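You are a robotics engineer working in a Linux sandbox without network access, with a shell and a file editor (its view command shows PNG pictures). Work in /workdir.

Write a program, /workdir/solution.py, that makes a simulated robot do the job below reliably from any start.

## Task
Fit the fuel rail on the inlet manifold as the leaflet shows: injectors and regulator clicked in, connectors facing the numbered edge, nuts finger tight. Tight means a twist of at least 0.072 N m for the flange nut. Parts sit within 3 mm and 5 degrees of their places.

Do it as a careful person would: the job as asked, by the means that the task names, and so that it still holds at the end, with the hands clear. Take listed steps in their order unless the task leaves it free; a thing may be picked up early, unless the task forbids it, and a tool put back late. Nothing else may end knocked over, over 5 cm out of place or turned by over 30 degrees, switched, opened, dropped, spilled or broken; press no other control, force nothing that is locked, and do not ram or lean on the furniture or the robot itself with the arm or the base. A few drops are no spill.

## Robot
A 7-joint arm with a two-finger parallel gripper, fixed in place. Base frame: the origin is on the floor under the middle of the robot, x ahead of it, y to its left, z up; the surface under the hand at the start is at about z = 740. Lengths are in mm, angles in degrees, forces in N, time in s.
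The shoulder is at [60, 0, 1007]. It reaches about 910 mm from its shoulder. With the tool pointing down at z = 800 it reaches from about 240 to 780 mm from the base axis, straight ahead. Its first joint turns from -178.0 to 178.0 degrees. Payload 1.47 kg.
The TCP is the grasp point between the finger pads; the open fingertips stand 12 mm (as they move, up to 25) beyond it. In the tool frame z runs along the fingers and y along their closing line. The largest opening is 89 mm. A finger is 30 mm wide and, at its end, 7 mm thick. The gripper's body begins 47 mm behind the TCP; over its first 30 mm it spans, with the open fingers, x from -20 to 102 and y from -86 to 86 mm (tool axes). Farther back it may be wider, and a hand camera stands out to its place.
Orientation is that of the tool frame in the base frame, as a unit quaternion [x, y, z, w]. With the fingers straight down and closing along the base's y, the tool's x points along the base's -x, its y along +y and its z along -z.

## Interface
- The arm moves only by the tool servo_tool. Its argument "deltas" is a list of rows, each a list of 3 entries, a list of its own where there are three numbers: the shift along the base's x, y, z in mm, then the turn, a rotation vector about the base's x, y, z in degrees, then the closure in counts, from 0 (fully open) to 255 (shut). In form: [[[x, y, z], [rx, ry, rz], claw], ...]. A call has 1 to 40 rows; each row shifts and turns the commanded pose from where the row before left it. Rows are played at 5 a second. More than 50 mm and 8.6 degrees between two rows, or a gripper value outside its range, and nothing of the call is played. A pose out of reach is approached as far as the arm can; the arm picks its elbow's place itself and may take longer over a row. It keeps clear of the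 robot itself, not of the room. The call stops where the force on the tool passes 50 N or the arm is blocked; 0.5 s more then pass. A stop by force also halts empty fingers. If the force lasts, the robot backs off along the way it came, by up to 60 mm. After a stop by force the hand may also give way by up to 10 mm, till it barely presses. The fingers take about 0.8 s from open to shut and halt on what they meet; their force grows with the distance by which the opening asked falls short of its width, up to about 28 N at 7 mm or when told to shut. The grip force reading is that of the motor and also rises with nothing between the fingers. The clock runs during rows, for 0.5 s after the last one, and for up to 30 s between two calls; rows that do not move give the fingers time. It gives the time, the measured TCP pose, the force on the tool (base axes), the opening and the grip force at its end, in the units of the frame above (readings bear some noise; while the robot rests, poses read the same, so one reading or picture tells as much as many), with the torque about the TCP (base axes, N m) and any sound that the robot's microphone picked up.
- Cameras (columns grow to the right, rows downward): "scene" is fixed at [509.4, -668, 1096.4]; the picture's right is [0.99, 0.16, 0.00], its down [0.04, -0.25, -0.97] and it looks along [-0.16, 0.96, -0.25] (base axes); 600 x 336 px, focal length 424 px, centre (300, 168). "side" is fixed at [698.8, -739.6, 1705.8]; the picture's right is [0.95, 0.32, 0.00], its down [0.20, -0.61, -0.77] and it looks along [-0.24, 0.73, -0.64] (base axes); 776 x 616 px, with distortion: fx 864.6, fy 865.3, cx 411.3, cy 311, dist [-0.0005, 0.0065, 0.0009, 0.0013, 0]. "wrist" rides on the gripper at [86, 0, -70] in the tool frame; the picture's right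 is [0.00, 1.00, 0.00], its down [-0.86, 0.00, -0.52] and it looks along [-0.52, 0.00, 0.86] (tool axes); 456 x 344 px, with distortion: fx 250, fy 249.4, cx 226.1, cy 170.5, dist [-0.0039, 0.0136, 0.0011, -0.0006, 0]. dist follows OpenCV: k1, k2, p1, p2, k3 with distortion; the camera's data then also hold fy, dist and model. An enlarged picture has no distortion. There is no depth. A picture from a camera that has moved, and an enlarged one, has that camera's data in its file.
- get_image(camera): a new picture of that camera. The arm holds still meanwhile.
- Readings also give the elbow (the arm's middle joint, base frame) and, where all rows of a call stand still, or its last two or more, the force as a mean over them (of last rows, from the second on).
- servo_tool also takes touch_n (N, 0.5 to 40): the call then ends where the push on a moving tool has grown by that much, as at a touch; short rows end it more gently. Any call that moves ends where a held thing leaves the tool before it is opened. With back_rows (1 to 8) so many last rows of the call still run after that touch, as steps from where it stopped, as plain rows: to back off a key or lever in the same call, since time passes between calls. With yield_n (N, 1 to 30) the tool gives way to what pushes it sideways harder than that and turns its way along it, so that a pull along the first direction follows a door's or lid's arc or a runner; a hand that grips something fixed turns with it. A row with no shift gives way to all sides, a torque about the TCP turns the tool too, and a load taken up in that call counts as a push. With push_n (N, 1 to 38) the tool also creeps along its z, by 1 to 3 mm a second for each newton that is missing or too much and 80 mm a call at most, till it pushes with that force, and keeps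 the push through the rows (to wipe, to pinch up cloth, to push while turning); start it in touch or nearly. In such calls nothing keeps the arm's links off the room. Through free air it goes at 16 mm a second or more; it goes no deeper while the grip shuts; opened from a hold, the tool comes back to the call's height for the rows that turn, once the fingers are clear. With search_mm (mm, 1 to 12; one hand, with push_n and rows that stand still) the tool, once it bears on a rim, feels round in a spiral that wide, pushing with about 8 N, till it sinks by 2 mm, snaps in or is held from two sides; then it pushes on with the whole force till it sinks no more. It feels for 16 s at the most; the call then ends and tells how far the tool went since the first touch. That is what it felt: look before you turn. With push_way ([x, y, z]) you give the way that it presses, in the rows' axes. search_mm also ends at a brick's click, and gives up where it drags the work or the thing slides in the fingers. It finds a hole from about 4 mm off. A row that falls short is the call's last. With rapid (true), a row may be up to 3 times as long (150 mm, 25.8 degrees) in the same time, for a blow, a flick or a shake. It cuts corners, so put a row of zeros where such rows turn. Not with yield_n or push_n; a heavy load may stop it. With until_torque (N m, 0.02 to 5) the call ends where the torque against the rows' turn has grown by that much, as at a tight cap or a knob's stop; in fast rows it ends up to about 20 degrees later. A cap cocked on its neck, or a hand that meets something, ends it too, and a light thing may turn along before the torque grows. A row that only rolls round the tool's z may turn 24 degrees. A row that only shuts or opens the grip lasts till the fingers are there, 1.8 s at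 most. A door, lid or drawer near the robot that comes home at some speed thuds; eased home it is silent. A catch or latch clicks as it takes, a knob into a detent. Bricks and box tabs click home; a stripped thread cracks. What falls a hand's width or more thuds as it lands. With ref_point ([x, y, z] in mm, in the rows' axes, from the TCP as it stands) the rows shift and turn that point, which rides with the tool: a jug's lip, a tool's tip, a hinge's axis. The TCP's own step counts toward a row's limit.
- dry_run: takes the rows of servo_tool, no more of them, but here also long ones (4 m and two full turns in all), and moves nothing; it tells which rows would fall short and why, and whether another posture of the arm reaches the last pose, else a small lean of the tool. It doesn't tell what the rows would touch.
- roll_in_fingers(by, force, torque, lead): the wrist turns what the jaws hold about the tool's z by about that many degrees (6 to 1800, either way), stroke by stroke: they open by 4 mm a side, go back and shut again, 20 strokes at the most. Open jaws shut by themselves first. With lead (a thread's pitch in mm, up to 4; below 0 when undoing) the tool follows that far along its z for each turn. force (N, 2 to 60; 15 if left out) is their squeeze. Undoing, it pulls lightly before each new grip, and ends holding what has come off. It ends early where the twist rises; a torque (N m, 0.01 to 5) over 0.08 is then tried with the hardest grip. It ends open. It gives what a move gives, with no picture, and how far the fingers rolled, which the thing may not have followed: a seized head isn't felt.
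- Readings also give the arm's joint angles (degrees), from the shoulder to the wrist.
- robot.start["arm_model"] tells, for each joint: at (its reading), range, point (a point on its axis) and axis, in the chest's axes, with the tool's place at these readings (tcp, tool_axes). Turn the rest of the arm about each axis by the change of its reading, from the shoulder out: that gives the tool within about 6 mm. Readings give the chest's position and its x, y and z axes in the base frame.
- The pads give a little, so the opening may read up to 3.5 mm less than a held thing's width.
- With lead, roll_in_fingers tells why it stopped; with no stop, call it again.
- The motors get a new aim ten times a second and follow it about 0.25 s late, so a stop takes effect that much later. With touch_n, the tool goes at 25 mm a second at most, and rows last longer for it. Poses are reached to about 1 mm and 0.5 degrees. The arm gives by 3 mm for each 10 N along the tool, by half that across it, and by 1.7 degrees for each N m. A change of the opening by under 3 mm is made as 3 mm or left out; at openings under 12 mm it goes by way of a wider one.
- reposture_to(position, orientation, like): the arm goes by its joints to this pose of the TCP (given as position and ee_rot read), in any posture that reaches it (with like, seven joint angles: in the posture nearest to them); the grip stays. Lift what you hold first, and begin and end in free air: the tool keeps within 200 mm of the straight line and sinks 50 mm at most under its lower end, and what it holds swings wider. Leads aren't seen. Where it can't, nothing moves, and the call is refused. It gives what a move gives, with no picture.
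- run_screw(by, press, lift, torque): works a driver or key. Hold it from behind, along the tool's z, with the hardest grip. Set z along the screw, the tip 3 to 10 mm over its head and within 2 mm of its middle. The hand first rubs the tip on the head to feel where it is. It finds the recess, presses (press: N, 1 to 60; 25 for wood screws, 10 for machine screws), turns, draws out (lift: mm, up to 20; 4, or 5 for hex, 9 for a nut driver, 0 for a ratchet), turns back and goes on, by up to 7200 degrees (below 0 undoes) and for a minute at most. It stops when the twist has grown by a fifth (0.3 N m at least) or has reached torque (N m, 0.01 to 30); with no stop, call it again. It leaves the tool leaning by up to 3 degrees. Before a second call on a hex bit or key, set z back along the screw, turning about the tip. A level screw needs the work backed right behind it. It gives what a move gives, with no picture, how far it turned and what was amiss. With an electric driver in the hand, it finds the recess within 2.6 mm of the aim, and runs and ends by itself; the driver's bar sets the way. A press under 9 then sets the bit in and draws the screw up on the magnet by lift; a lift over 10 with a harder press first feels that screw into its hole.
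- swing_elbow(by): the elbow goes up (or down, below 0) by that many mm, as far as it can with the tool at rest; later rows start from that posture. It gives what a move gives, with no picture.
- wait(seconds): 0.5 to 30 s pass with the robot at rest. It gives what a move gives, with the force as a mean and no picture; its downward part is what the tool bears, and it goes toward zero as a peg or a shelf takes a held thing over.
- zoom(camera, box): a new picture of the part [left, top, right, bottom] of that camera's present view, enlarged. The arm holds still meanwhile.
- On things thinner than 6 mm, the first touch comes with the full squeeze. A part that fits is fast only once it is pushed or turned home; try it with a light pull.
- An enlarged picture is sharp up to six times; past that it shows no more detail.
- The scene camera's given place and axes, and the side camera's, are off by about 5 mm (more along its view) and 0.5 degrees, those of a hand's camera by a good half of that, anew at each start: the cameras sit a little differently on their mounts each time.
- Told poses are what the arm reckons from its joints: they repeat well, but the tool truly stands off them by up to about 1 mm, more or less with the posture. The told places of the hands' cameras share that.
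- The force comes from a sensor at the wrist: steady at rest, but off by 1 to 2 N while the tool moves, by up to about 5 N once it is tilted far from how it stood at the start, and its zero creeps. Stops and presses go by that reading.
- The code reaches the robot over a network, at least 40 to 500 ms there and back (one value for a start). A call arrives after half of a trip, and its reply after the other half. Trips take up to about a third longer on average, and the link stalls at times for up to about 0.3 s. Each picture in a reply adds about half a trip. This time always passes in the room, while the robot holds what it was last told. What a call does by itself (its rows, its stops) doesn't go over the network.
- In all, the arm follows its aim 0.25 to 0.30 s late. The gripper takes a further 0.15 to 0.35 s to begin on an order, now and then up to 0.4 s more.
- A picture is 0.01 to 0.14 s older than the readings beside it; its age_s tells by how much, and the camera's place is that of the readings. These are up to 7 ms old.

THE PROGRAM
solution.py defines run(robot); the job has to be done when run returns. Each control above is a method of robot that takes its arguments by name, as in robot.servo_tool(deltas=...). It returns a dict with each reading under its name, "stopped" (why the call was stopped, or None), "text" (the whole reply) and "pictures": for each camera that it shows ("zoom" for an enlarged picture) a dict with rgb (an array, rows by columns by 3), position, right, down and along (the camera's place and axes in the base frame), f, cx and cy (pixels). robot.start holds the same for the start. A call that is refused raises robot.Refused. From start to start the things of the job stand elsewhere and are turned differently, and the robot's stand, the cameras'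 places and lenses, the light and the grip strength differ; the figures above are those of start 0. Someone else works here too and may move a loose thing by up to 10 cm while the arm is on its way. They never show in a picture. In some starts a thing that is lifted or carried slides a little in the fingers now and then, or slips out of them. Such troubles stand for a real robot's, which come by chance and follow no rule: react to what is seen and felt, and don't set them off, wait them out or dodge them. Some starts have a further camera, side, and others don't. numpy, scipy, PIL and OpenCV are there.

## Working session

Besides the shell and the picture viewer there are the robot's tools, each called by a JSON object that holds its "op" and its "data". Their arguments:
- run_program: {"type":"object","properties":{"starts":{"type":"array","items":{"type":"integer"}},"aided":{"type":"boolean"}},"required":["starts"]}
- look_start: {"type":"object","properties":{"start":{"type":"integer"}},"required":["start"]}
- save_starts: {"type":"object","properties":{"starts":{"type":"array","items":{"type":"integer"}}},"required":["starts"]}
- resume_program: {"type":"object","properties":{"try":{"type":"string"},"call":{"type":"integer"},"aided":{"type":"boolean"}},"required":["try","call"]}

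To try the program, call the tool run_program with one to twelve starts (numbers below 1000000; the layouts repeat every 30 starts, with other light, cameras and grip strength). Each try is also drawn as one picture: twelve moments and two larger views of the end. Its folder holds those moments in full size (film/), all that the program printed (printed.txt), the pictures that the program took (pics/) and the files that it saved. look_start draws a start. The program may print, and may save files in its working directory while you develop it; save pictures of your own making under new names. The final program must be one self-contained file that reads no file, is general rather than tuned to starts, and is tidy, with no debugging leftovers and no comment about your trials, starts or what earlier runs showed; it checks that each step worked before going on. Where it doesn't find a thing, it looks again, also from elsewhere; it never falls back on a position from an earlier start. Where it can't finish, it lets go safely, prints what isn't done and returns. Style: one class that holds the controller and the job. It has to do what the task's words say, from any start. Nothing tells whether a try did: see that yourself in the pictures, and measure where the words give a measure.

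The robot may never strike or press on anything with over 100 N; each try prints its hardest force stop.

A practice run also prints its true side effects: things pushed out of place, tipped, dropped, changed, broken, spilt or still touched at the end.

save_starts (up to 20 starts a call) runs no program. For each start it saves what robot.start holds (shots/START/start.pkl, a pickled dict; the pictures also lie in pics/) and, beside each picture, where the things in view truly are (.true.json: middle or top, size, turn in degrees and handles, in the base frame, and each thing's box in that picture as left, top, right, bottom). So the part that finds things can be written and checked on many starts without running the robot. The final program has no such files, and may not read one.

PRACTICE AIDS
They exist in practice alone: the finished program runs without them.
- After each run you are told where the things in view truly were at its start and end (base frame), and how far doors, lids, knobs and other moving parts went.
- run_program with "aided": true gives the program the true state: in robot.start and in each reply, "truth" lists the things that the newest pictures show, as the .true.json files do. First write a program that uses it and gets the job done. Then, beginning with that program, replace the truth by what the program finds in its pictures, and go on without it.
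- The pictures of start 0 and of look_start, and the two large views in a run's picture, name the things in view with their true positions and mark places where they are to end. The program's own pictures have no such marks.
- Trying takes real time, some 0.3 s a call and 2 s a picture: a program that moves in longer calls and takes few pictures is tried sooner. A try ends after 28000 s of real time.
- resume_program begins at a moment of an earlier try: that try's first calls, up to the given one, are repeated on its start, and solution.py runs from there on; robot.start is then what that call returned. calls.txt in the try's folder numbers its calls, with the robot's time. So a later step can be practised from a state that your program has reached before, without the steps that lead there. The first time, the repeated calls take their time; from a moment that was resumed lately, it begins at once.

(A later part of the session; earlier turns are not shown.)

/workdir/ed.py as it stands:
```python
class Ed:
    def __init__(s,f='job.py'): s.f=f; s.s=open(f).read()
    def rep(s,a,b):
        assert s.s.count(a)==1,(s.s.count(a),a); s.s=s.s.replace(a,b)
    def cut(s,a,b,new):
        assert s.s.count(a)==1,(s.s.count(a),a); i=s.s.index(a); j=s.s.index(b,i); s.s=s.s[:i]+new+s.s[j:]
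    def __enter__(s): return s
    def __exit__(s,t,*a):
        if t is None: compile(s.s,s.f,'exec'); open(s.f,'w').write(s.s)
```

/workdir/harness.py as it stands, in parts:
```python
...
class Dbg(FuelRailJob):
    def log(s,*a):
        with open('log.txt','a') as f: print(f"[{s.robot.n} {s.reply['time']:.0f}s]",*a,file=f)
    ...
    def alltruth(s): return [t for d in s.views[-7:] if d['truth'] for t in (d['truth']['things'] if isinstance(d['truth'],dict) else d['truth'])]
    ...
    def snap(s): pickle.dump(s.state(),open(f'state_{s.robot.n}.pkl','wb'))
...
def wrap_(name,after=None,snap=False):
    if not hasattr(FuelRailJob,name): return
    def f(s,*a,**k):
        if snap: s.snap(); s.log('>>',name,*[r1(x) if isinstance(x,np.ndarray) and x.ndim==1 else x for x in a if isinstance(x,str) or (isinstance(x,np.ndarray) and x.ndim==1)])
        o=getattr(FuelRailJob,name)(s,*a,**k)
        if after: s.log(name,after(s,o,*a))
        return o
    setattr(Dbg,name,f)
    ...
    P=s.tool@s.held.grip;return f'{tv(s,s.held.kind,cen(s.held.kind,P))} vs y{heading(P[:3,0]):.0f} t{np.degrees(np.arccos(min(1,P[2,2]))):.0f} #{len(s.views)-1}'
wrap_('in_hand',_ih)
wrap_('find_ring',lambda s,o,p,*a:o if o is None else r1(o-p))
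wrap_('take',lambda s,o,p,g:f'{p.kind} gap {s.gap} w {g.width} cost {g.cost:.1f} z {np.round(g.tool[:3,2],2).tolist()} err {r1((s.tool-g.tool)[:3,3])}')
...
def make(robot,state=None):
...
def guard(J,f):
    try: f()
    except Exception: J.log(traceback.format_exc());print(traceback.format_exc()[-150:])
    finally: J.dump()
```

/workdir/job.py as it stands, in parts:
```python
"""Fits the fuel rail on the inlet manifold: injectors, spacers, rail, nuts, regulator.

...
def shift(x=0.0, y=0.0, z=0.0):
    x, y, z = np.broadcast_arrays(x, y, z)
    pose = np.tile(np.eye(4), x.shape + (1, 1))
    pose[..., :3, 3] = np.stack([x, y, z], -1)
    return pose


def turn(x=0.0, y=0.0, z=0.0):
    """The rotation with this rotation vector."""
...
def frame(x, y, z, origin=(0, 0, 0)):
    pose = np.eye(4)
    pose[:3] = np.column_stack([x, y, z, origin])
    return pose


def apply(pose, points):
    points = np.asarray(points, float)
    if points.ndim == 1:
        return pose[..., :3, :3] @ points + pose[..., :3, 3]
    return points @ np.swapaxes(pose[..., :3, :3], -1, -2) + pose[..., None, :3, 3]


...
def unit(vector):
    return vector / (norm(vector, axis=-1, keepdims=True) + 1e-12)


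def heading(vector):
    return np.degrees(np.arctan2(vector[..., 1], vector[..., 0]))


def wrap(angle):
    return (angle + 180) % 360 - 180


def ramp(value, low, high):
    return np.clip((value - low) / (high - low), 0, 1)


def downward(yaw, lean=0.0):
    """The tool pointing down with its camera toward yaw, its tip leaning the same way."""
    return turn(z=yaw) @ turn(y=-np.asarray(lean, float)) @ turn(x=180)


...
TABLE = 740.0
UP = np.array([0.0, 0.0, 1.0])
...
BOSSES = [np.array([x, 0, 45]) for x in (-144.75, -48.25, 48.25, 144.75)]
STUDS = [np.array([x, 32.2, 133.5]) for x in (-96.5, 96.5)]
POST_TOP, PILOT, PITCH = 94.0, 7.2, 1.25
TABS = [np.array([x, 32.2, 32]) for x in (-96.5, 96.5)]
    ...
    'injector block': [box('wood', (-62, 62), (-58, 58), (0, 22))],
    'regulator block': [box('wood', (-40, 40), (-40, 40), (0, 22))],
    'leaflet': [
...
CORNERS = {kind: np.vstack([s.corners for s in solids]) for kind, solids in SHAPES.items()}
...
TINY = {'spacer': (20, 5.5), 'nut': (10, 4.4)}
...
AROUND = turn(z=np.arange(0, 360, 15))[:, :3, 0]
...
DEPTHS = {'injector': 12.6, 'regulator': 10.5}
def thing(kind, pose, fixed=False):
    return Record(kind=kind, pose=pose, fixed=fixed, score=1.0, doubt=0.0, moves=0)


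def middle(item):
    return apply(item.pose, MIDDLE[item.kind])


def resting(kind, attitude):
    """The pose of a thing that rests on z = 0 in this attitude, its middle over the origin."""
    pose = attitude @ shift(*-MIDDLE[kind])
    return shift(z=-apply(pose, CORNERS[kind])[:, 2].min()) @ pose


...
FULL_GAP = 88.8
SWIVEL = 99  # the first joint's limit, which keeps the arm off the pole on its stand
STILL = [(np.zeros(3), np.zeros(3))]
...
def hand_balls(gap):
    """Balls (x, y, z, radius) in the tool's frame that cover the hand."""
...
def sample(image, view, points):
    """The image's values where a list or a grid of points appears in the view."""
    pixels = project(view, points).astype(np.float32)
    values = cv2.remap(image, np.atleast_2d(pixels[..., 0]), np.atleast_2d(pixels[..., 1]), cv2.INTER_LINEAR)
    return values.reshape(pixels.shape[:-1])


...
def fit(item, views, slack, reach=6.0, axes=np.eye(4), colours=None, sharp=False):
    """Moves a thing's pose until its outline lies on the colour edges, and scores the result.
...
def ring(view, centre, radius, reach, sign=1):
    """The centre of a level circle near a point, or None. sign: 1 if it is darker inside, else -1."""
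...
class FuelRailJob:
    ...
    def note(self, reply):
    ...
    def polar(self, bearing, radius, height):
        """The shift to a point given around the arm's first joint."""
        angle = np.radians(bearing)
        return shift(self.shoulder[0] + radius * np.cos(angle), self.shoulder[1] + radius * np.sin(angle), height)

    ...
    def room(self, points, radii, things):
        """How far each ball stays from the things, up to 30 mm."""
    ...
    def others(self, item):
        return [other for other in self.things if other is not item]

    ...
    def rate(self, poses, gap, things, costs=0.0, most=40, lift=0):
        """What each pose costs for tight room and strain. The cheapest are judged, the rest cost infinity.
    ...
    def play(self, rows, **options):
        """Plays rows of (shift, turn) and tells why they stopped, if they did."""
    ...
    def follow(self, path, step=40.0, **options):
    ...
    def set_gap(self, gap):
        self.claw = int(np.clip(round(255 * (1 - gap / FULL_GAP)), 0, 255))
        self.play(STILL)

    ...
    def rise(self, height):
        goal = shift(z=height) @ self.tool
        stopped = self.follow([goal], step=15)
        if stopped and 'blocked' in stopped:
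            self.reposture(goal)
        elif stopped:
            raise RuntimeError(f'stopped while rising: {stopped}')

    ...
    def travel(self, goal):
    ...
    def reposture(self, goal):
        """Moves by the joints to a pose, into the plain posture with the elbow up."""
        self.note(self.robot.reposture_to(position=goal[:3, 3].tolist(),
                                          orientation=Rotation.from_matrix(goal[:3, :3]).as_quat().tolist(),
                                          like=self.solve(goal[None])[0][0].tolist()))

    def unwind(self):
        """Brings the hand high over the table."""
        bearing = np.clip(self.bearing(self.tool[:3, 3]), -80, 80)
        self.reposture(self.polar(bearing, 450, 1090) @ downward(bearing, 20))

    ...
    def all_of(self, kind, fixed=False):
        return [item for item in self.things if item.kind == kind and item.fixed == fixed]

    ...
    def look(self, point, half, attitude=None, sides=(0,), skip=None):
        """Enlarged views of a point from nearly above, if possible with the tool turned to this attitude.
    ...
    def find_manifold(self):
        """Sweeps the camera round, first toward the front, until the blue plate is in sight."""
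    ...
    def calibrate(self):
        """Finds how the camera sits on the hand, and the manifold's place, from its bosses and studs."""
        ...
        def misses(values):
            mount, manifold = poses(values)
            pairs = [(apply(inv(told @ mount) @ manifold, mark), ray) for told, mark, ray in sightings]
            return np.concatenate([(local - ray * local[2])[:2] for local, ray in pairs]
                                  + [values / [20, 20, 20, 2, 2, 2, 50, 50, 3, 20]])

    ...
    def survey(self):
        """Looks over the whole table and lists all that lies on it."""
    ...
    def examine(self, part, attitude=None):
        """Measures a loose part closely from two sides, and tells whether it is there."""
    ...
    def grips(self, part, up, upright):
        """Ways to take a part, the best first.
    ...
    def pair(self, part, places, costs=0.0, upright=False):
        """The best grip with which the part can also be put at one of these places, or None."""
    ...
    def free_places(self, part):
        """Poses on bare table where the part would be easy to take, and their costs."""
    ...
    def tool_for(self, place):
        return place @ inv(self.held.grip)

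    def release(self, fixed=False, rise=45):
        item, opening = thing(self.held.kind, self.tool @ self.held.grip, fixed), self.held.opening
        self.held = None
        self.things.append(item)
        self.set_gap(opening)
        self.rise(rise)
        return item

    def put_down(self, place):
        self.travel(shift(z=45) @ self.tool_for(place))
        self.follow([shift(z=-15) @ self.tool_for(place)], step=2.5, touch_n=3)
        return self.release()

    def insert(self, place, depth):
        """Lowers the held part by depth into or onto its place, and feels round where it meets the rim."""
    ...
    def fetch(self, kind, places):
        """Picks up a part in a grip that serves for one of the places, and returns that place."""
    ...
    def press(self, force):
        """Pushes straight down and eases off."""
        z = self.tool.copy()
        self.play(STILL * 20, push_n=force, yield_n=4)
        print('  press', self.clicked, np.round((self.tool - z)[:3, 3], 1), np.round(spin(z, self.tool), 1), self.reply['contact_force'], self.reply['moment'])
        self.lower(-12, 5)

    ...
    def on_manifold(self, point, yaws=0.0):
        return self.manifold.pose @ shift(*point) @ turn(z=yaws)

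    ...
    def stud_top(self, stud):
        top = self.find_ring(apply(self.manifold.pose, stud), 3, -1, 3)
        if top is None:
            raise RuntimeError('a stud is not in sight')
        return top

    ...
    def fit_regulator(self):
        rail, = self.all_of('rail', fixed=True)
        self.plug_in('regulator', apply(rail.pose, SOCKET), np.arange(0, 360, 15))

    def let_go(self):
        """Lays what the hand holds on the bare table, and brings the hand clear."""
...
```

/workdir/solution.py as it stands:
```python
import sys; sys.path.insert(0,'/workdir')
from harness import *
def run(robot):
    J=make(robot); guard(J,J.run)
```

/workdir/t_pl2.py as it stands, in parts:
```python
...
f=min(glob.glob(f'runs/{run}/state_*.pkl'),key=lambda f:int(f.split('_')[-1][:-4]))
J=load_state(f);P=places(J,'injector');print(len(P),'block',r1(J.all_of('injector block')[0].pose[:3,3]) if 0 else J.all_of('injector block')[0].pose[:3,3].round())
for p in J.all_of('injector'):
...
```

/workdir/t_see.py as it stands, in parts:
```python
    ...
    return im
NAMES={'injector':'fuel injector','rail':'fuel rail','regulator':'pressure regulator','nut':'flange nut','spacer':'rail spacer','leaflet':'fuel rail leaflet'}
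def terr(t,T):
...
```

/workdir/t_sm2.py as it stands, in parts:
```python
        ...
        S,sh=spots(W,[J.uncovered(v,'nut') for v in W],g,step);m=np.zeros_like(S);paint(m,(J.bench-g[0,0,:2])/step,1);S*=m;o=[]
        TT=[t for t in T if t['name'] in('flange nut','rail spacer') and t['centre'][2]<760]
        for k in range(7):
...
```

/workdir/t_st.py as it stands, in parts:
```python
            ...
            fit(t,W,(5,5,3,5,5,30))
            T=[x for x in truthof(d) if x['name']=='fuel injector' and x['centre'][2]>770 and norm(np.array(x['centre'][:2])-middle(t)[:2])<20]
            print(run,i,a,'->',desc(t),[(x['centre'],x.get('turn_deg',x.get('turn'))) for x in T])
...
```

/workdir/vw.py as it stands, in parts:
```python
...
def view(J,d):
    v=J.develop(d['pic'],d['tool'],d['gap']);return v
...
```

```bash
cd /workdir && cp job.py job_v3.py && cat > /tmp/e1.py <<'E'
import sys; sys.path.insert(0,'/workdir')
from ed import Ed
with Ed() as e:
    e.rep("POST_TOP, PILOT, PITCH = 94.0, 7.2, 1.25\n","POST_TOP, SPACER_TOP, TAB_TOP = 94.0, 114.0, 119.0\nPILOT, PITCH = 7.2, 1.25  # how far a nut slides on before its thread takes, and the thread's pitch\n")
    e.rep("""    'nut': [((0, 0, 7), AROUND, 13.8, 0)],
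    'rail': [((x, 0, 22), [Y, -Y], 22, abs(x) / 6) for x in (0, -20, 20, -45, 45)]}""",
"""    'nut': [((0, 0, 7), AROUND, 13.8, 0), ((0, 0, 1), AROUND, 16.4, 10)],
    'rail': [((x, 0, 22), [way, -way], width, abs(x) / 6) for way, width, x in
             [(Y, 22, x) for x in (0, -20, 20, -45, 45)] + [(Z, 20, x) for x in (0, -15, 15)]]}""")
    e.cut("    def free_places(self, part):","    def plan(self, part, places):",'''    def free_places(self, part, attitude):
        """Poses in this attitude, but for the yaw, on bare table where the part would be easy to take; and their costs."""
        side, radius, yaw = np.array(list(product(range(-66, 67, 6), range(300, 641, 40), range(0, 360, 30)))).T
        bearing = np.clip(self.bearing(self.manifold.pose[:3, 3]) + side, 15 - SWIVEL, SWIVEL - 15)
        places = self.polar(bearing, radius, TABLE) @ turn(z=yaw) @ resting(part.kind, frame(*attitude[:3, :3].T))
        balls = part_balls(part.kind)
        points = apply(places, balls[:, :3])
        edges = unit(np.roll(self.bench, -1, 0) - self.bench)
        inward = np.column_stack([-edges[:, 1], edges[:, 0]])
        inside = (points[..., :2] @ inward.T - (self.bench * inward).sum(1)).min((1, 2)) > 75
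        wide = self.room(points, balls[:, 3] + (10 if part.kind == 'rail' else 40), self.others(part)).min(1)
        costs = 20 * ramp(wide, 30, 0) + norm(points.mean(1) - middle(part), axis=1) / 100 + abs(radius - 480) / 40
        costs += 10 * ramp(abs(bearing), 65, 85)
        if part.kind in DEPTHS:
            costs += 15 * ramp(abs(abs(wrap(heading(places[:, :3, 2]) - bearing)) - 110), 20, 50)
        best = np.argsort(np.where(inside & (wide > 0), costs, np.inf))[:min(150, (inside & (wide > 0)).sum())]
        return places[best], costs[best]

    def lowest_place(self, part, attitude, hold, gap):
        """The best free place for a part with this pose in the tool's frame, as low as the hand gets; and its cost."""
        places, costs = self.free_places(part, attitude)
        if not len(places):
            raise RuntimeError('no bare spot on the table')
        places = shift(z=max(0, 3 - headroom(places[0] @ inv(hold), gap))) @ places
        costs = self.rate(places @ inv(hold), gap, self.others(part), costs, 10, 45)
        return places[costs.argmin()], costs.min()

    def plan_aside(self, part):
        plan = self.pair(part, *self.free_places(part, part.pose))
        if plan:
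            plan.aside, plan.cost = True, plan.cost / 2 + 45 + 30 * part.moves
        return plan

    def plan_righting(self, part):
        """How to turn a part that fell over back up, as far as the hand can lean, and lay it aside."""
        options = []
        for grip in self.grips(part, UP, False):
            hold = inv(grip.tool) @ part.pose
            down = hold[:3, 2] * (np.sign(hold[2, 2]) if part.kind == 'spacer' else -1)
            needed = np.degrees(np.arccos(np.clip(down[2], -1, 1)))
            for lean in {min(needed, 60), min(needed, 75)}:
                attitude = turn(x=180) @ turn(*lean * unit(np.cross(down, Z))) @ hold
                options.append((grip.cost + lean / 10 + needed - lean, grip, attitude, hold))
        for cost, grip, attitude, hold in sorted(options, key=lambda option: option[0])[:12]:
            place, strain = self.lowest_place(part, attitude, hold, grip.gap)
            if np.isfinite(strain):
                return Record(part=part, grip=grip, place=place, cost=45 + (cost + strain) / 4, aside=True)
        return None

''')
    e.rep("""        return min(filter(None, (plan, self.plan_aside(part))), key=lambda p: p.cost, default=None)
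""","""        fallen = part.kind not in DEPTHS and part.pose[2, 2] < 0.9
        detour = (fallen and self.plan_righting(part)) or self.plan_aside(part)
        return min(filter(None, (plan, detour)), key=lambda p: p.cost, default=None)
""")
    e.rep('''def part_balls(kind):''','''def headroom(tool, gap):
    """How far the hand stays above the table."""
    balls = hand_balls(gap)
    return (apply(tool, balls[:, :3])[:, 2] - balls[:, 3]).min() - TABLE


def part_balls(kind):''')
    e.rep("""        self.travel(shift(z=45) @ self.tool_for(place))
        self.follow([shift(z=-15) @ self.tool_for(place)], step=2.5, touch_n=3)
""","""        goal = self.tool_for(place)
        self.travel(shift(z=45) @ goal)
        self.follow([shift(z=-np.clip(headroom(goal, self.gap), 2, 15)) @ goal], step=2.5, touch_n=3)
""")
    e.cut("    def fit_spacer(self, stud):","    def fit_regulator(self):",'''    def replace(self, kind, point, item):
        """Puts the item, if there is one, in the list instead of the things of its kind at this point."""
        self.things = [other for other in self.things if other.kind != kind or norm(middle(other) - point) > 25]
        self.things += [item] if item else []
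        return item

    def spacer_on(self, stud):
        """The spacer on a stud, known by the mouth of its bore, or None."""
        mouth = apply(self.manifold.pose, (*stud[:2], SPACER_TOP))
        self.set_gap(FULL_GAP)
        found = any(ring(view, mouth, TINY['spacer'][1], 2) is not None for view in self.look(mouth, 25, sides=(-15, 15)))
        return self.replace('spacer', mouth, thing('spacer', shift(*mouth - 20 * UP), fixed=True) if found else None)

    def fit_spacer(self, stud):
        if not self.spacer_on(stud):
            length = stud[2] - POST_TOP
            self.insert(self.fetch('spacer', shift(*self.stud_top(stud) - length * UP) @ ANY_YAW), length)
            self.release(fixed=True)
            if not self.spacer_on(stud):
                raise RuntimeError('the spacer is not on its stud')

    def rail_on(self, seat):
        """The rail on the manifold, measured closely at its tabs, or None."""
        self.set_gap(FULL_GAP)
        rail, views = thing('rail', shift(z=8) @ seat, fixed=True), []
        self.replace('rail', middle(rail), rail)
        for tab in TABS:
            views += self.look(apply(seat, tab * [1, 0.5, 1]), 50, sides=(-15, 15), skip=rail)
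        fit(rail, views, (10, 10, 20, 20, 10, 10), reach=10)
        print('  rail', round(rail.score, 2), np.round(apply(rail.pose, TABS) - apply(seat, TABS), 1).tolist())
        self.things = self.others(rail)
        return self.replace('rail', middle(rail), rail if rail.score > 0.45 else None)

    def fit_rail(self):
        seat = self.on_manifold([0, 0, SPACER_TOP - 26])
        rail = self.rail_on(seat) if self.tries else None
        for _ in range(3):
            if rail and abs(apply(rail.pose, TABS) - apply(seat, TABS)).max() < 2.5:
                return
            if rail:
                self.take(rail, self.plan_here(rail, seat[None]).grip)
                self.rise(35)
            else:
                self.fetch('rail', seat[None])
            self.insert(seat, STUDS[0][2] - SPACER_TOP)
            self.press(15)
            self.release(fixed=True)
            rail = self.rail_on(seat)
            if rail is None:
                break
        raise RuntimeError('the rail does not sit on the spacers')

    def nut_on(self, stud):
        """The nut on a stud, measured closely, or None if the red tab shows round the stud."""
        point = apply(self.manifold.pose, (*stud[:2], TAB_TOP + PILOT / 2))
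        self.set_gap(FULL_GAP)
        views = self.look(point + 5 * UP, 25, sides=(-15, 15))
        bare = np.mean([sample(view.maps['red'], view, point + 7.2 * AROUND) for view in views])
        nut = fit(thing('nut', shift(*point), fixed=True), views, (2, 2, 8, 0.01, 0.01, 0.01), 4, colours=['grey'])
        print('  nut', round(bare, 2), round(nut.score, 2), np.round(nut.pose[:3, 3] - point + PILOT / 2 * UP, 1))
        return self.replace('nut', point, nut if bare < 0.4 else None)

    def run_down(self, nut, travel):
        """Rolls a nut down its thread by at most this travel, and tells whether it came finger tight."""
        grip = self.plan_here(nut, nut.pose[None]).grip
        self.reach(grip)
        left, stopped = 360 * travel / PITCH, None
        while left > 0 and not stopped:
            stopped = self.note(self.robot.roll_in_fingers(by=min(1800, left + 10), force=15, torque=TWIST, lead=PITCH))
            left -= max(self.reply['fingers rolled'], 100)
            print('  rolled', left, stopped, np.round((self.tool - grip.tool)[:3, 3], 1))
        self.set_gap(0)
        tight = self.play([(0 * UP, -1.5 * UP)] * 14 + STILL, until_torque=TWIST)
        print('  tight', tight, self.gap, self.reply['moment'])
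        tight = 'torque' in str(tight) and self.gap > 11
        self.set_gap(grip.gap)
        self.rise(40)
        return tight

    def fit_nut(self, stud):
        nut = self.nut_on(stud)
        if not nut:
            self.insert(self.fetch('nut', shift(*self.stud_top(stud) - PILOT * UP) @ ANY_YAW), PILOT)
            self.release(fixed=True)
            nut = self.nut_on(stud)
        tight = False
        for _ in range(4):
            if not nut:
                break
            height = (inv(self.manifold.pose) @ nut.pose)[2, 3] - TAB_TOP
            if tight and height < 3:
                return
            tight = self.run_down(nut, np.clip(height + 1.5, 1.5, 9.5))
            nut = self.nut_on(stud)
        raise RuntimeError('the nut is not tight on its stud')

''')
    e.rep("Y, Z = np.eye(3)[1:]\n","Y, Z = np.eye(3)[1:]\nANY_YAW = turn(z=np.arange(0, 360, 30))\n")
    e.rep("TABS = [np","TWIST = 0.12  # N m: finger tight, with a margin\nTABS = [np")
    e.cut("    def take(self, part, grip):","        self.set_gap(0)\n        if abs(self.gap - grip.width) > 3:",'''    def reach(self, grip):
        """Brings the open fingers down around a part."""
        self.set_gap(grip.gap)
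        self.travel(shift(z=40) @ grip.tool)
        self.follow([shift(z=22) @ grip.tool], step=10, touch_n=5)
        self.follow([grip.tool], step=3, touch_n=4)
        if norm((grip.tool - self.tool)[:3, 3]) > 2.5:
            self.misses.append(grip.tool)
            raise RuntimeError('the fingers met something beside the part')

    def take(self, part, grip):
        self.reach(grip)
''')
    e.rep("""            self.set_gap(grip.gap)
            raise RuntimeError(f'the fingers missed the {part.kind}')
        self.misses.pop()
""","""            self.misses.append(grip.tool)
            self.set_gap(grip.gap)
            raise RuntimeError(f'the fingers missed the {part.kind}')
""")
    e.rep('''        plan = self.pair(part, places, upright=part.fixed or part.kind not in DEPTHS)
        if part.fixed or (plan and plan.cost < 45):
''','''        plan = self.pair(part, places, upright=part.kind not in DEPTHS)
        if plan and plan.cost < 45:
''')
    e.rep('''    # ------------------------------------------------------------ handling
''','''    def plan_here(self, part, places):
        """How to take a part that stands in a hole or on a stud from straight above, for one of the places."""
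        plan = self.pair(part, places, upright=True)
        if plan is None:
            raise RuntimeError(f'the {part.kind} cannot be taken where it stands')
        return plan

    # ------------------------------------------------------------ handling
''')
    e.rep('''            plan = self.plan(part, seats) if part else None
            if plan is None:
                raise RuntimeError(f'the {kind} does not stand where it can be taken')
''','''            if part is None:
                raise RuntimeError(f'the {kind} does not stand in its block')
            plan = self.plan_here(part, seats)
''')
    e.rep('''            plan = self.plan(part, seats)
            if plan is None:
                break
            self.take(part, plan.grip)
''','''            self.take(part, self.plan_here(part, seats).grip)
''')
    e.cut("    def let_go(self):","def run(robot):",'''    def let_go(self):
        """Lays what the hand holds on the bare table, and brings the hand clear."""
        if self.held:
            self.held.firm = False
        self.play(STILL * 4)
        if self.held and self.gap > 3:
            self.rise(30)
            attitude = self.held.home
            if self.held.kind in DEPTHS and attitude[2, 2] > 0.9:
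                attitude = turn(*50 * (attitude @ inv(self.held.grip))[:3, 1]) @ attitude
            part = thing(self.held.kind, self.tool @ self.held.grip)
            self.put_down(self.lowest_place(part, attitude, self.held.grip, self.held.opening)[0])
        else:
            self.held = None
            self.set_gap(self.gap + 10)
            self.rise(40 if self.tool[2, 3] < 1000 else 0)
        self.set_gap(FULL_GAP)

    def take_stock(self):
        """Frees the hand and finds where everything is."""
        if self.bench is None:
            self.unwind()
            self.find_manifold()
            self.calibrate()
        else:
            self.let_go()
        self.survey()

    def attempt(self, step, *arguments):
        """Runs a step, and takes stock anew whenever it goes wrong. Tells whether it worked in the end."""
        for self.tries in range(12):
            try:
                if self.tries or self.bench is None:
                    self.take_stock()
                step(*arguments)
                return True
            except (RuntimeError, self.robot.Refused) as trouble:
                print(f'Trying again: {trouble}.')
        return False

    def withdraw(self):
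        """Leaves the hand empty and high over the table."""
        for _ in range(3):
            try:
                self.let_go()
                self.travel(self.lookout(self.bearing(self.tool[:3, 3])))
                return
            except (RuntimeError, self.robot.Refused) as trouble:
                print(f'The hand is not clear yet: {trouble}.')

    def run(self):
        steps = [(f'injector {number}', self.fit_injector, boss) for number, boss in enumerate(BOSSES, 1)]
        steps += [(f'spacer {number}', self.fit_spacer, stud) for number, stud in enumerate(STUDS, 1)]
        steps += [('rail', self.fit_rail)]
        steps += [(f'nut {number}', self.fit_nut, stud) for number, stud in enumerate(STUDS, 1)]
        steps += [('regulator', self.fit_regulator)]
        while steps and self.attempt(*steps[0][1:]):
            steps.pop(0)
        self.withdraw()
        print('Not fitted: ' + ', '.join(name for name, *_ in steps) + '.' if steps else 'All parts are fitted.')


''')
    e.cut("    def unwind(self):","    # ------------------------------------------------------------ seeing",'''    def lookout(self, bearing):
        """A pose high over the table from which the camera looks outward."""
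        bearing = np.clip(bearing, 6 - SWIVEL, SWIVEL - 6)
        return self.polar(bearing, 460, 1085) @ downward(bearing, 28)

''')
    e.rep('''        views = []
        for swing in (0, 35, 70, -35, 105, -70, 140):
            bearing = np.clip(start - np.copysign(1, start) * swing, 6 - SWIVEL, SWIVEL - 6)
            self.travel(self.polar(bearing, 460, 1085) @ downward(bearing, 28))
''','''        self.reposture(self.lookout(start))
        self.things, views = [], []
        for swing in (0, 35, 70, -35, 105, -70, 140):
            self.travel(self.lookout(start - np.copysign(1, start) * swing))
''')
    e.rep("            self.unwind()\n            self.find_manifold()","            self.find_manifold()")
    e.rep("self.travel(self.manifold.pose @ shift(x, -15, 215) @ downward(yaw))","self.travel(self.manifold.pose @ shift(x, -15, 215) @ downward(yaw + 10 * (self.tries % 3)))")
E
python3 /tmp/e1.py && grep -n "ANY_YAW\|free_places" job.py
```

```text
173:ANY_YAW = turn(z=np.arange(0, 360, 30))
1082:    def free_places(self, part, attitude):
1102:        places, costs = self.free_places(part, attitude)
1110:        plan = self.pair(part, *self.free_places(part, part.pose))
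1350:            self.insert(self.fetch('spacer', shift(*self.stud_top(stud) - length * UP) @ ANY_YAW), length)
1416:            self.insert(self.fetch('nut', shift(*self.stud_top(stud) - PILOT * UP) @ ANY_YAW), PILOT)
```

```bash
cd /workdir && python3 - <<'E'
from ed import Ed
with Ed() as e:
    e.rep("self.reposture(self.lookout(start))","self.reposture(self.lookout(np.clip(start, -80, 80)))")
with Ed('harness.py') as e:
    e.rep("wrap_('in_hand',_ih)\n","wrap_('spacer_on',lambda s,o,*a:bool(o))\n")
E
cat > dev_mess.py <<'E'
import sys; sys.path.insert(0,'/workdir')
from harness import *
def topple(J,part,up):
    """lay the part so that direction up (part frame; None: any radial) points up"""
    options=[]
    for grip in J.grips(part,UP,False):
        hold=inv(grip.tool)@part.pose
        if up is None: a=hold[:3,2];down=unit(Z-a*a[2]+1e-3*np.array([1,0,0]))
        else: down=-hold[:3,:3]@up
        if norm(np.cross(down,Z))<1e-3: continue
        needed=np.degrees(np.arccos(np.clip(down[2],-1,1)))
        for lean in {min(needed,60),min(needed,75)}:
            options.append((grip.cost+lean/10+needed-lean,grip,turn(x=180)@turn(*lean*unit(np.cross(down,Z)))@hold,hold,needed-lean))
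    for cost,grip,att,hold,res in sorted(options,key=lambda o:o[0])[:20]:
        place,strain=J.lowest_place(part,att,hold,grip.gap)
        if np.isfinite(strain): break
    J.log('topple',part.kind,'residual',res,'hover',apply(place,CORNERS[part.kind])[:,2].min()-TABLE)
    J.take(part,grip);J.rise(40);return J.put_down(place)
def onto(J,part,point):
    c=middle(part);P=shift(*point)@turn(z=np.arange(0,360,15))@resting(part.kind,frame(*part.pose[:3,:3].T))
    plan=J.pair(part,P);J.take(part,plan.grip);J.rise(40);J.put_down(plan.place)
def get(J,kind,i=0):
    L=sorted([p for p in J.all_of(kind) if p.doubt<20 and not p.moves],key=lambda p:norm(middle(p)-J.polar(J.bearing(middle(p)),450,0)[:3,3]))
    J.set_gap(FULL_GAP);assert J.examine(L[i]);return L[i]
def run(robot):
    J=make(robot)
    def go():
        J.take_stock();s=int(os.getcwd().split('start')[-1]);blk=J.all_of('injector block')[0];rb=J.all_of('regulator block')[0]
        jobs=[lambda:topple(J,get(J,'spacer'),None),lambda:topple(J,get(J,'nut'),-Z),lambda:topple(J,get(J,'nut'),None),
          lambda:topple(J,get(J,'rail'),[apply(turn(x=39),Z),Y][s%2]),
          lambda:onto(J,get(J,'spacer'),apply(blk.pose,(4,0,22)) if s%2 else apply(J.manifold.pose,(207,30,6))),
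          lambda:onto(J,get(J,'injector'),apply(J.manifold.pose,(0,-15,20)) if s%2 else apply(blk.pose,(4,0,22))),
          lambda:onto(J,get(J,'regulator'),apply(rb.pose,(0,0,22)))]
        for j in jobs:
            try:
                j();J.things[-1].moves=1
            except Exception as e: J.log(traceback.format_exc());print(repr(e)[:50]);J.let_go()
        J.set_gap(FULL_GAP);J.survey();J.snap()
        T={(t['name'],tuple(t['centre'])):t for t in J.alltruth()}
        for t in T.values():
            if t['name'] in('flange nut','rail spacer','fuel rail','pressure regulator') or (t['name']=='fuel injector' and t['centre'][2]>754):
                try:
                    c=np.array(t['centre']);J.look(c,{'fuel rail':150,'fuel injector':54,'pressure regulator':58}.get(t['name'],32),None,(-15,15));J.log('DATA',len(J.views)-2,t)
                except RuntimeError as e: J.log(e,t)
    guard(J,go)
E
cp dev_mess.py solution.py
```

```text
(no output)
```

{"op": "run_program", "data": {"starts": [0,3,7,12], "aided": true}}

```text
start 0: the program ran to its end; ended at 421 s after 186 calls; force stops 0; side effects: none; picture: runs/020_start0/film.png
truly, at the start (base frame, mm): fuel rail middle [358.0, 240.0, 762.0], turned -44.0 degrees; rail spacer middle [602.0, -80.0, 750.0], turned 108.0 degrees; rail spacer middle [595.0, 184.0, 750.0], turned 80.0 degrees; fuel injector middle [135.0, 405.0, 750.0], turned 24.0 degrees; fuel injector middle [214.0, 390.0, 750.0], turned 38.0 degrees; fuel injector middle [249.0, 525.0, 751.0], turned 129.0 degrees; fuel injector middle [106.0, 658.0, 750.0], turned -137.0 degrees; pressure regulator middle [499.0, 1.0, 761.0], turned 43.0 degrees; flange nut middle [205.0, 299.0, 745.0], turned -171.0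 degrees; flange nut middle [526.0, 84.0, 745.0], turned -58.0 degrees; injector block middle [148.0, 559.0, 751.0], turned -45.0 degrees; fuel rail leaflet middle [585.0, 484.0, 873.0], turned -42.0 degrees
truly, at the end (base frame, mm): fuel rail middle [457.0, 146.0, 762.0], turned -19.0 degrees; rail spacer middle [598.0, -105.0, 749.0], turned -27.0 degrees; rail spacer middle [571.0, 208.0, 758.0], turned 66.0 degrees; fuel injector middle [135.0, 405.0, 750.0], turned 24.0 degrees; fuel injector middle [144.0, 563.0, 772.0], turned -8.0 degrees; fuel injector middle [249.0, 525.0, 751.0], turned 129.0 degrees; fuel injector middle [106.0, 658.0, 750.0], turned -137.0 degrees; pressure regulator middle [695.0, 156.0, 782.0], turned 15.0 degrees; flange nut middle [205.0, 299.0, 745.0], turned -171.0 degrees; flange nut middle [502.0, 132.0, 745.0], turned -53.0 degrees; regulator block middle [693.0, 156.0, 751.0], turned -45.0 degrees; fuel rail leaflet middle [585.0, 484.0, 873.0], turned -42.0 degrees
RuntimeError('the fingers missed the nut')
AssertionError()
real 346 calls 186 pics 49 cpu 59

start 3: the program ran to its end; ended at 469 s after 192 calls; force stops 0; side effects: none; picture: runs/020_start3/film.png
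truly, at the start (base frame, mm): fuel rail middle [398.0, 122.0, 762.0], turned 100.0 degrees; rail spacer middle [531.0, -239.0, 750.0], turned -145.0 degrees; rail spacer middle [765.0, -118.0, 750.0], turned -178.0 degrees; fuel injector middle [604.0, 446.0, 750.0], turned 104.0 degrees; fuel injector middle [358.0, 483.0, 750.0], turned 67.0 degrees; fuel injector middle [398.0, 588.0, 750.0], turned 169.0 degrees; fuel injector middle [629.0, 493.0, 750.0], turned 118.0 degrees; pressure regulator middle [371.0, -151.0, 761.0], turned -47.0 degrees; flange nut middle [307.0, 41.0, 745.0], turned 21.0 degrees; flange nut middle [377.0, -215.0, 745.0], turned 62.0 degrees
truly, at the end (base frame, mm): fuel rail middle [451.0, -139.0, 767.0], turned -49.0 degrees; rail spacer middle [488.0, -296.0, 750.0], turned 69.0 degrees; fuel injector middle [604.0, 446.0, 750.0], turned 104.0 degrees; fuel injector middle [501.0, 157.0, 769.0], turned 126.0 degrees; fuel injector middle [398.0, 588.0, 750.0], turned 169.0 degrees; fuel injector middle [629.0, 493.0, 750.0], turned 118.0 degrees; pressure regulator middle [602.0, -181.0, 782.0], turned -20.0 degrees; flange nut middle [488.0, -407.0, 745.0], turned -57.0 degrees; flange nut middle [375.0, -395.0, 746.0], turned 148.0 degrees; regulator block middle [600.0, -180.0, 751.0], turned -90.0 degrees
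real 380 calls 192 pics 49 cpu 49

start 7: the program ran to its end; ended at 472 s after 181 calls; force stops 0; side effects: none; picture: runs/020_start7/film.png
truly, at the start (base frame, mm): fuel rail middle [457.0, -62.0, 762.0], turned -100.0 degrees; rail spacer middle [672.0, -292.0, 750.0], turned 34.0 degrees; rail spacer middle [668.0, -240.0, 750.0], turned -82.0 degrees; fuel injector middle [622.0, 238.0, 750.0], turned 57.0 degrees; fuel injector middle [363.0, 204.0, 750.0], turned 89.0 degrees; fuel injector middle [386.0, 352.0, 750.0], turned -111.0 degrees; fuel injector middle [635.0, 185.0, 750.0], turned 16.0 degrees; pressure regulator middle [476.0, -325.0, 761.0], turned 28.0 degrees; flange nut middle [435.0, -331.0, 745.0], turned -166.0 degrees; flange nut middle [551.0, -453.0, 745.0], turned -37.0 degrees; fuel rail leaflet middle [827.0, 34.0, 873.0], turned -94.0 degrees; injector block middle [500.0, 290.0, 751.0], turned -90.0 degrees
truly, at the end (base frame, mm): fuel rail middle [386.0, -39.0, 762.0], turned -69.0 degrees; rail spacer middle [383.0, -389.0, 749.0], turned 25.0 degrees; rail spacer middle [668.0, -240.0, 750.0], turned -82.0 degrees; fuel injector middle [622.0, 238.0, 750.0], turned 57.0 degrees; fuel injector middle [363.0, 204.0, 750.0], turned 89.0 degrees; fuel injector middle [480.0, -50.0, 755.0], turned 175.0 degrees; fuel injector middle [635.0, 185.0, 750.0], turned 16.0 degrees; pressure regulator middle [602.0, -382.0, 782.0], turned -59.0 degrees; flange nut middle [372.0, -489.0, 745.0], turned -179.0 degrees; flange nut middle [420.0, 455.0, 745.0], turned -65.0 degrees; injector block middle [500.0, 290.0, 751.0], turned -90.0 degrees
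IndexError('list index out of range')
real 387 calls 181 pics 47 cpu 49

start 12: the program ran to its end; ended at 396 s after 192 calls; force stops 0; side effects: none; picture: runs/020_start12/film.png
truly, at the start (base frame, mm): fuel rail middle [352.0, -33.0, 762.0], turned -89.0 degrees; rail spacer middle [286.0, -239.0, 750.0], turned 129.0 degrees; rail spacer middle [419.0, -111.0, 750.0], turned 43.0 degrees; fuel injector middle [380.0, 8.0, 750.0], turned -6.0 degrees; fuel injector middle [259.0, 108.0, 750.0], turned 118.0 degrees; fuel injector middle [366.0, 370.0, 750.0], turned -21.0 degrees; fuel injector middle [500.0, 411.0, 750.0], turned -7.0 degrees; pressure regulator middle [442.0, -335.0, 761.0], turned -124.0 degrees; flange nut middle [313.0, -348.0, 745.0], turned 156.0 degrees; flange nut middle [577.0, -419.0, 745.0], turned -69.0 degrees; regulator block middle [526.0, -333.0, 751.0], turned -66.0 degrees
truly, at the end (base frame, mm): fuel rail middle [364.0, -349.0, 762.0], turned -80.0 degrees; rail spacer middle [501.0, -256.0, 758.0], turned -170.0 degrees; rail spacer middle [302.0, -366.0, 749.0], turned 21.0 degrees; fuel injector middle [380.0, 8.0, 750.0], turned -6.0 degrees; fuel injector middle [259.0, 108.0, 750.0], turned 118.0 degrees; fuel injector middle [461.0, 297.0, 772.0], turned 39.0 degrees; fuel injector middle [500.0, 411.0, 750.0], turned -7.0 degrees; pressure regulator middle [526.0, -336.0, 782.0], turned -74.0 degrees; flange nut middle [313.0, -345.0, 745.0], turned 155.0 degrees; flange nut middle [577.0, -419.0, 745.0], turned -69.0 degrees; regulator block middle [526.0, -333.0, 751.0], turned -66.0 degrees; fuel rail leaflet middle [781.0, -52.0, 873.0], turned -81.0 degrees
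RuntimeError('the fingers met something beside the
RuntimeError('the fingers met something beside the
real 324 calls 192 pics 50 cpu 53
```

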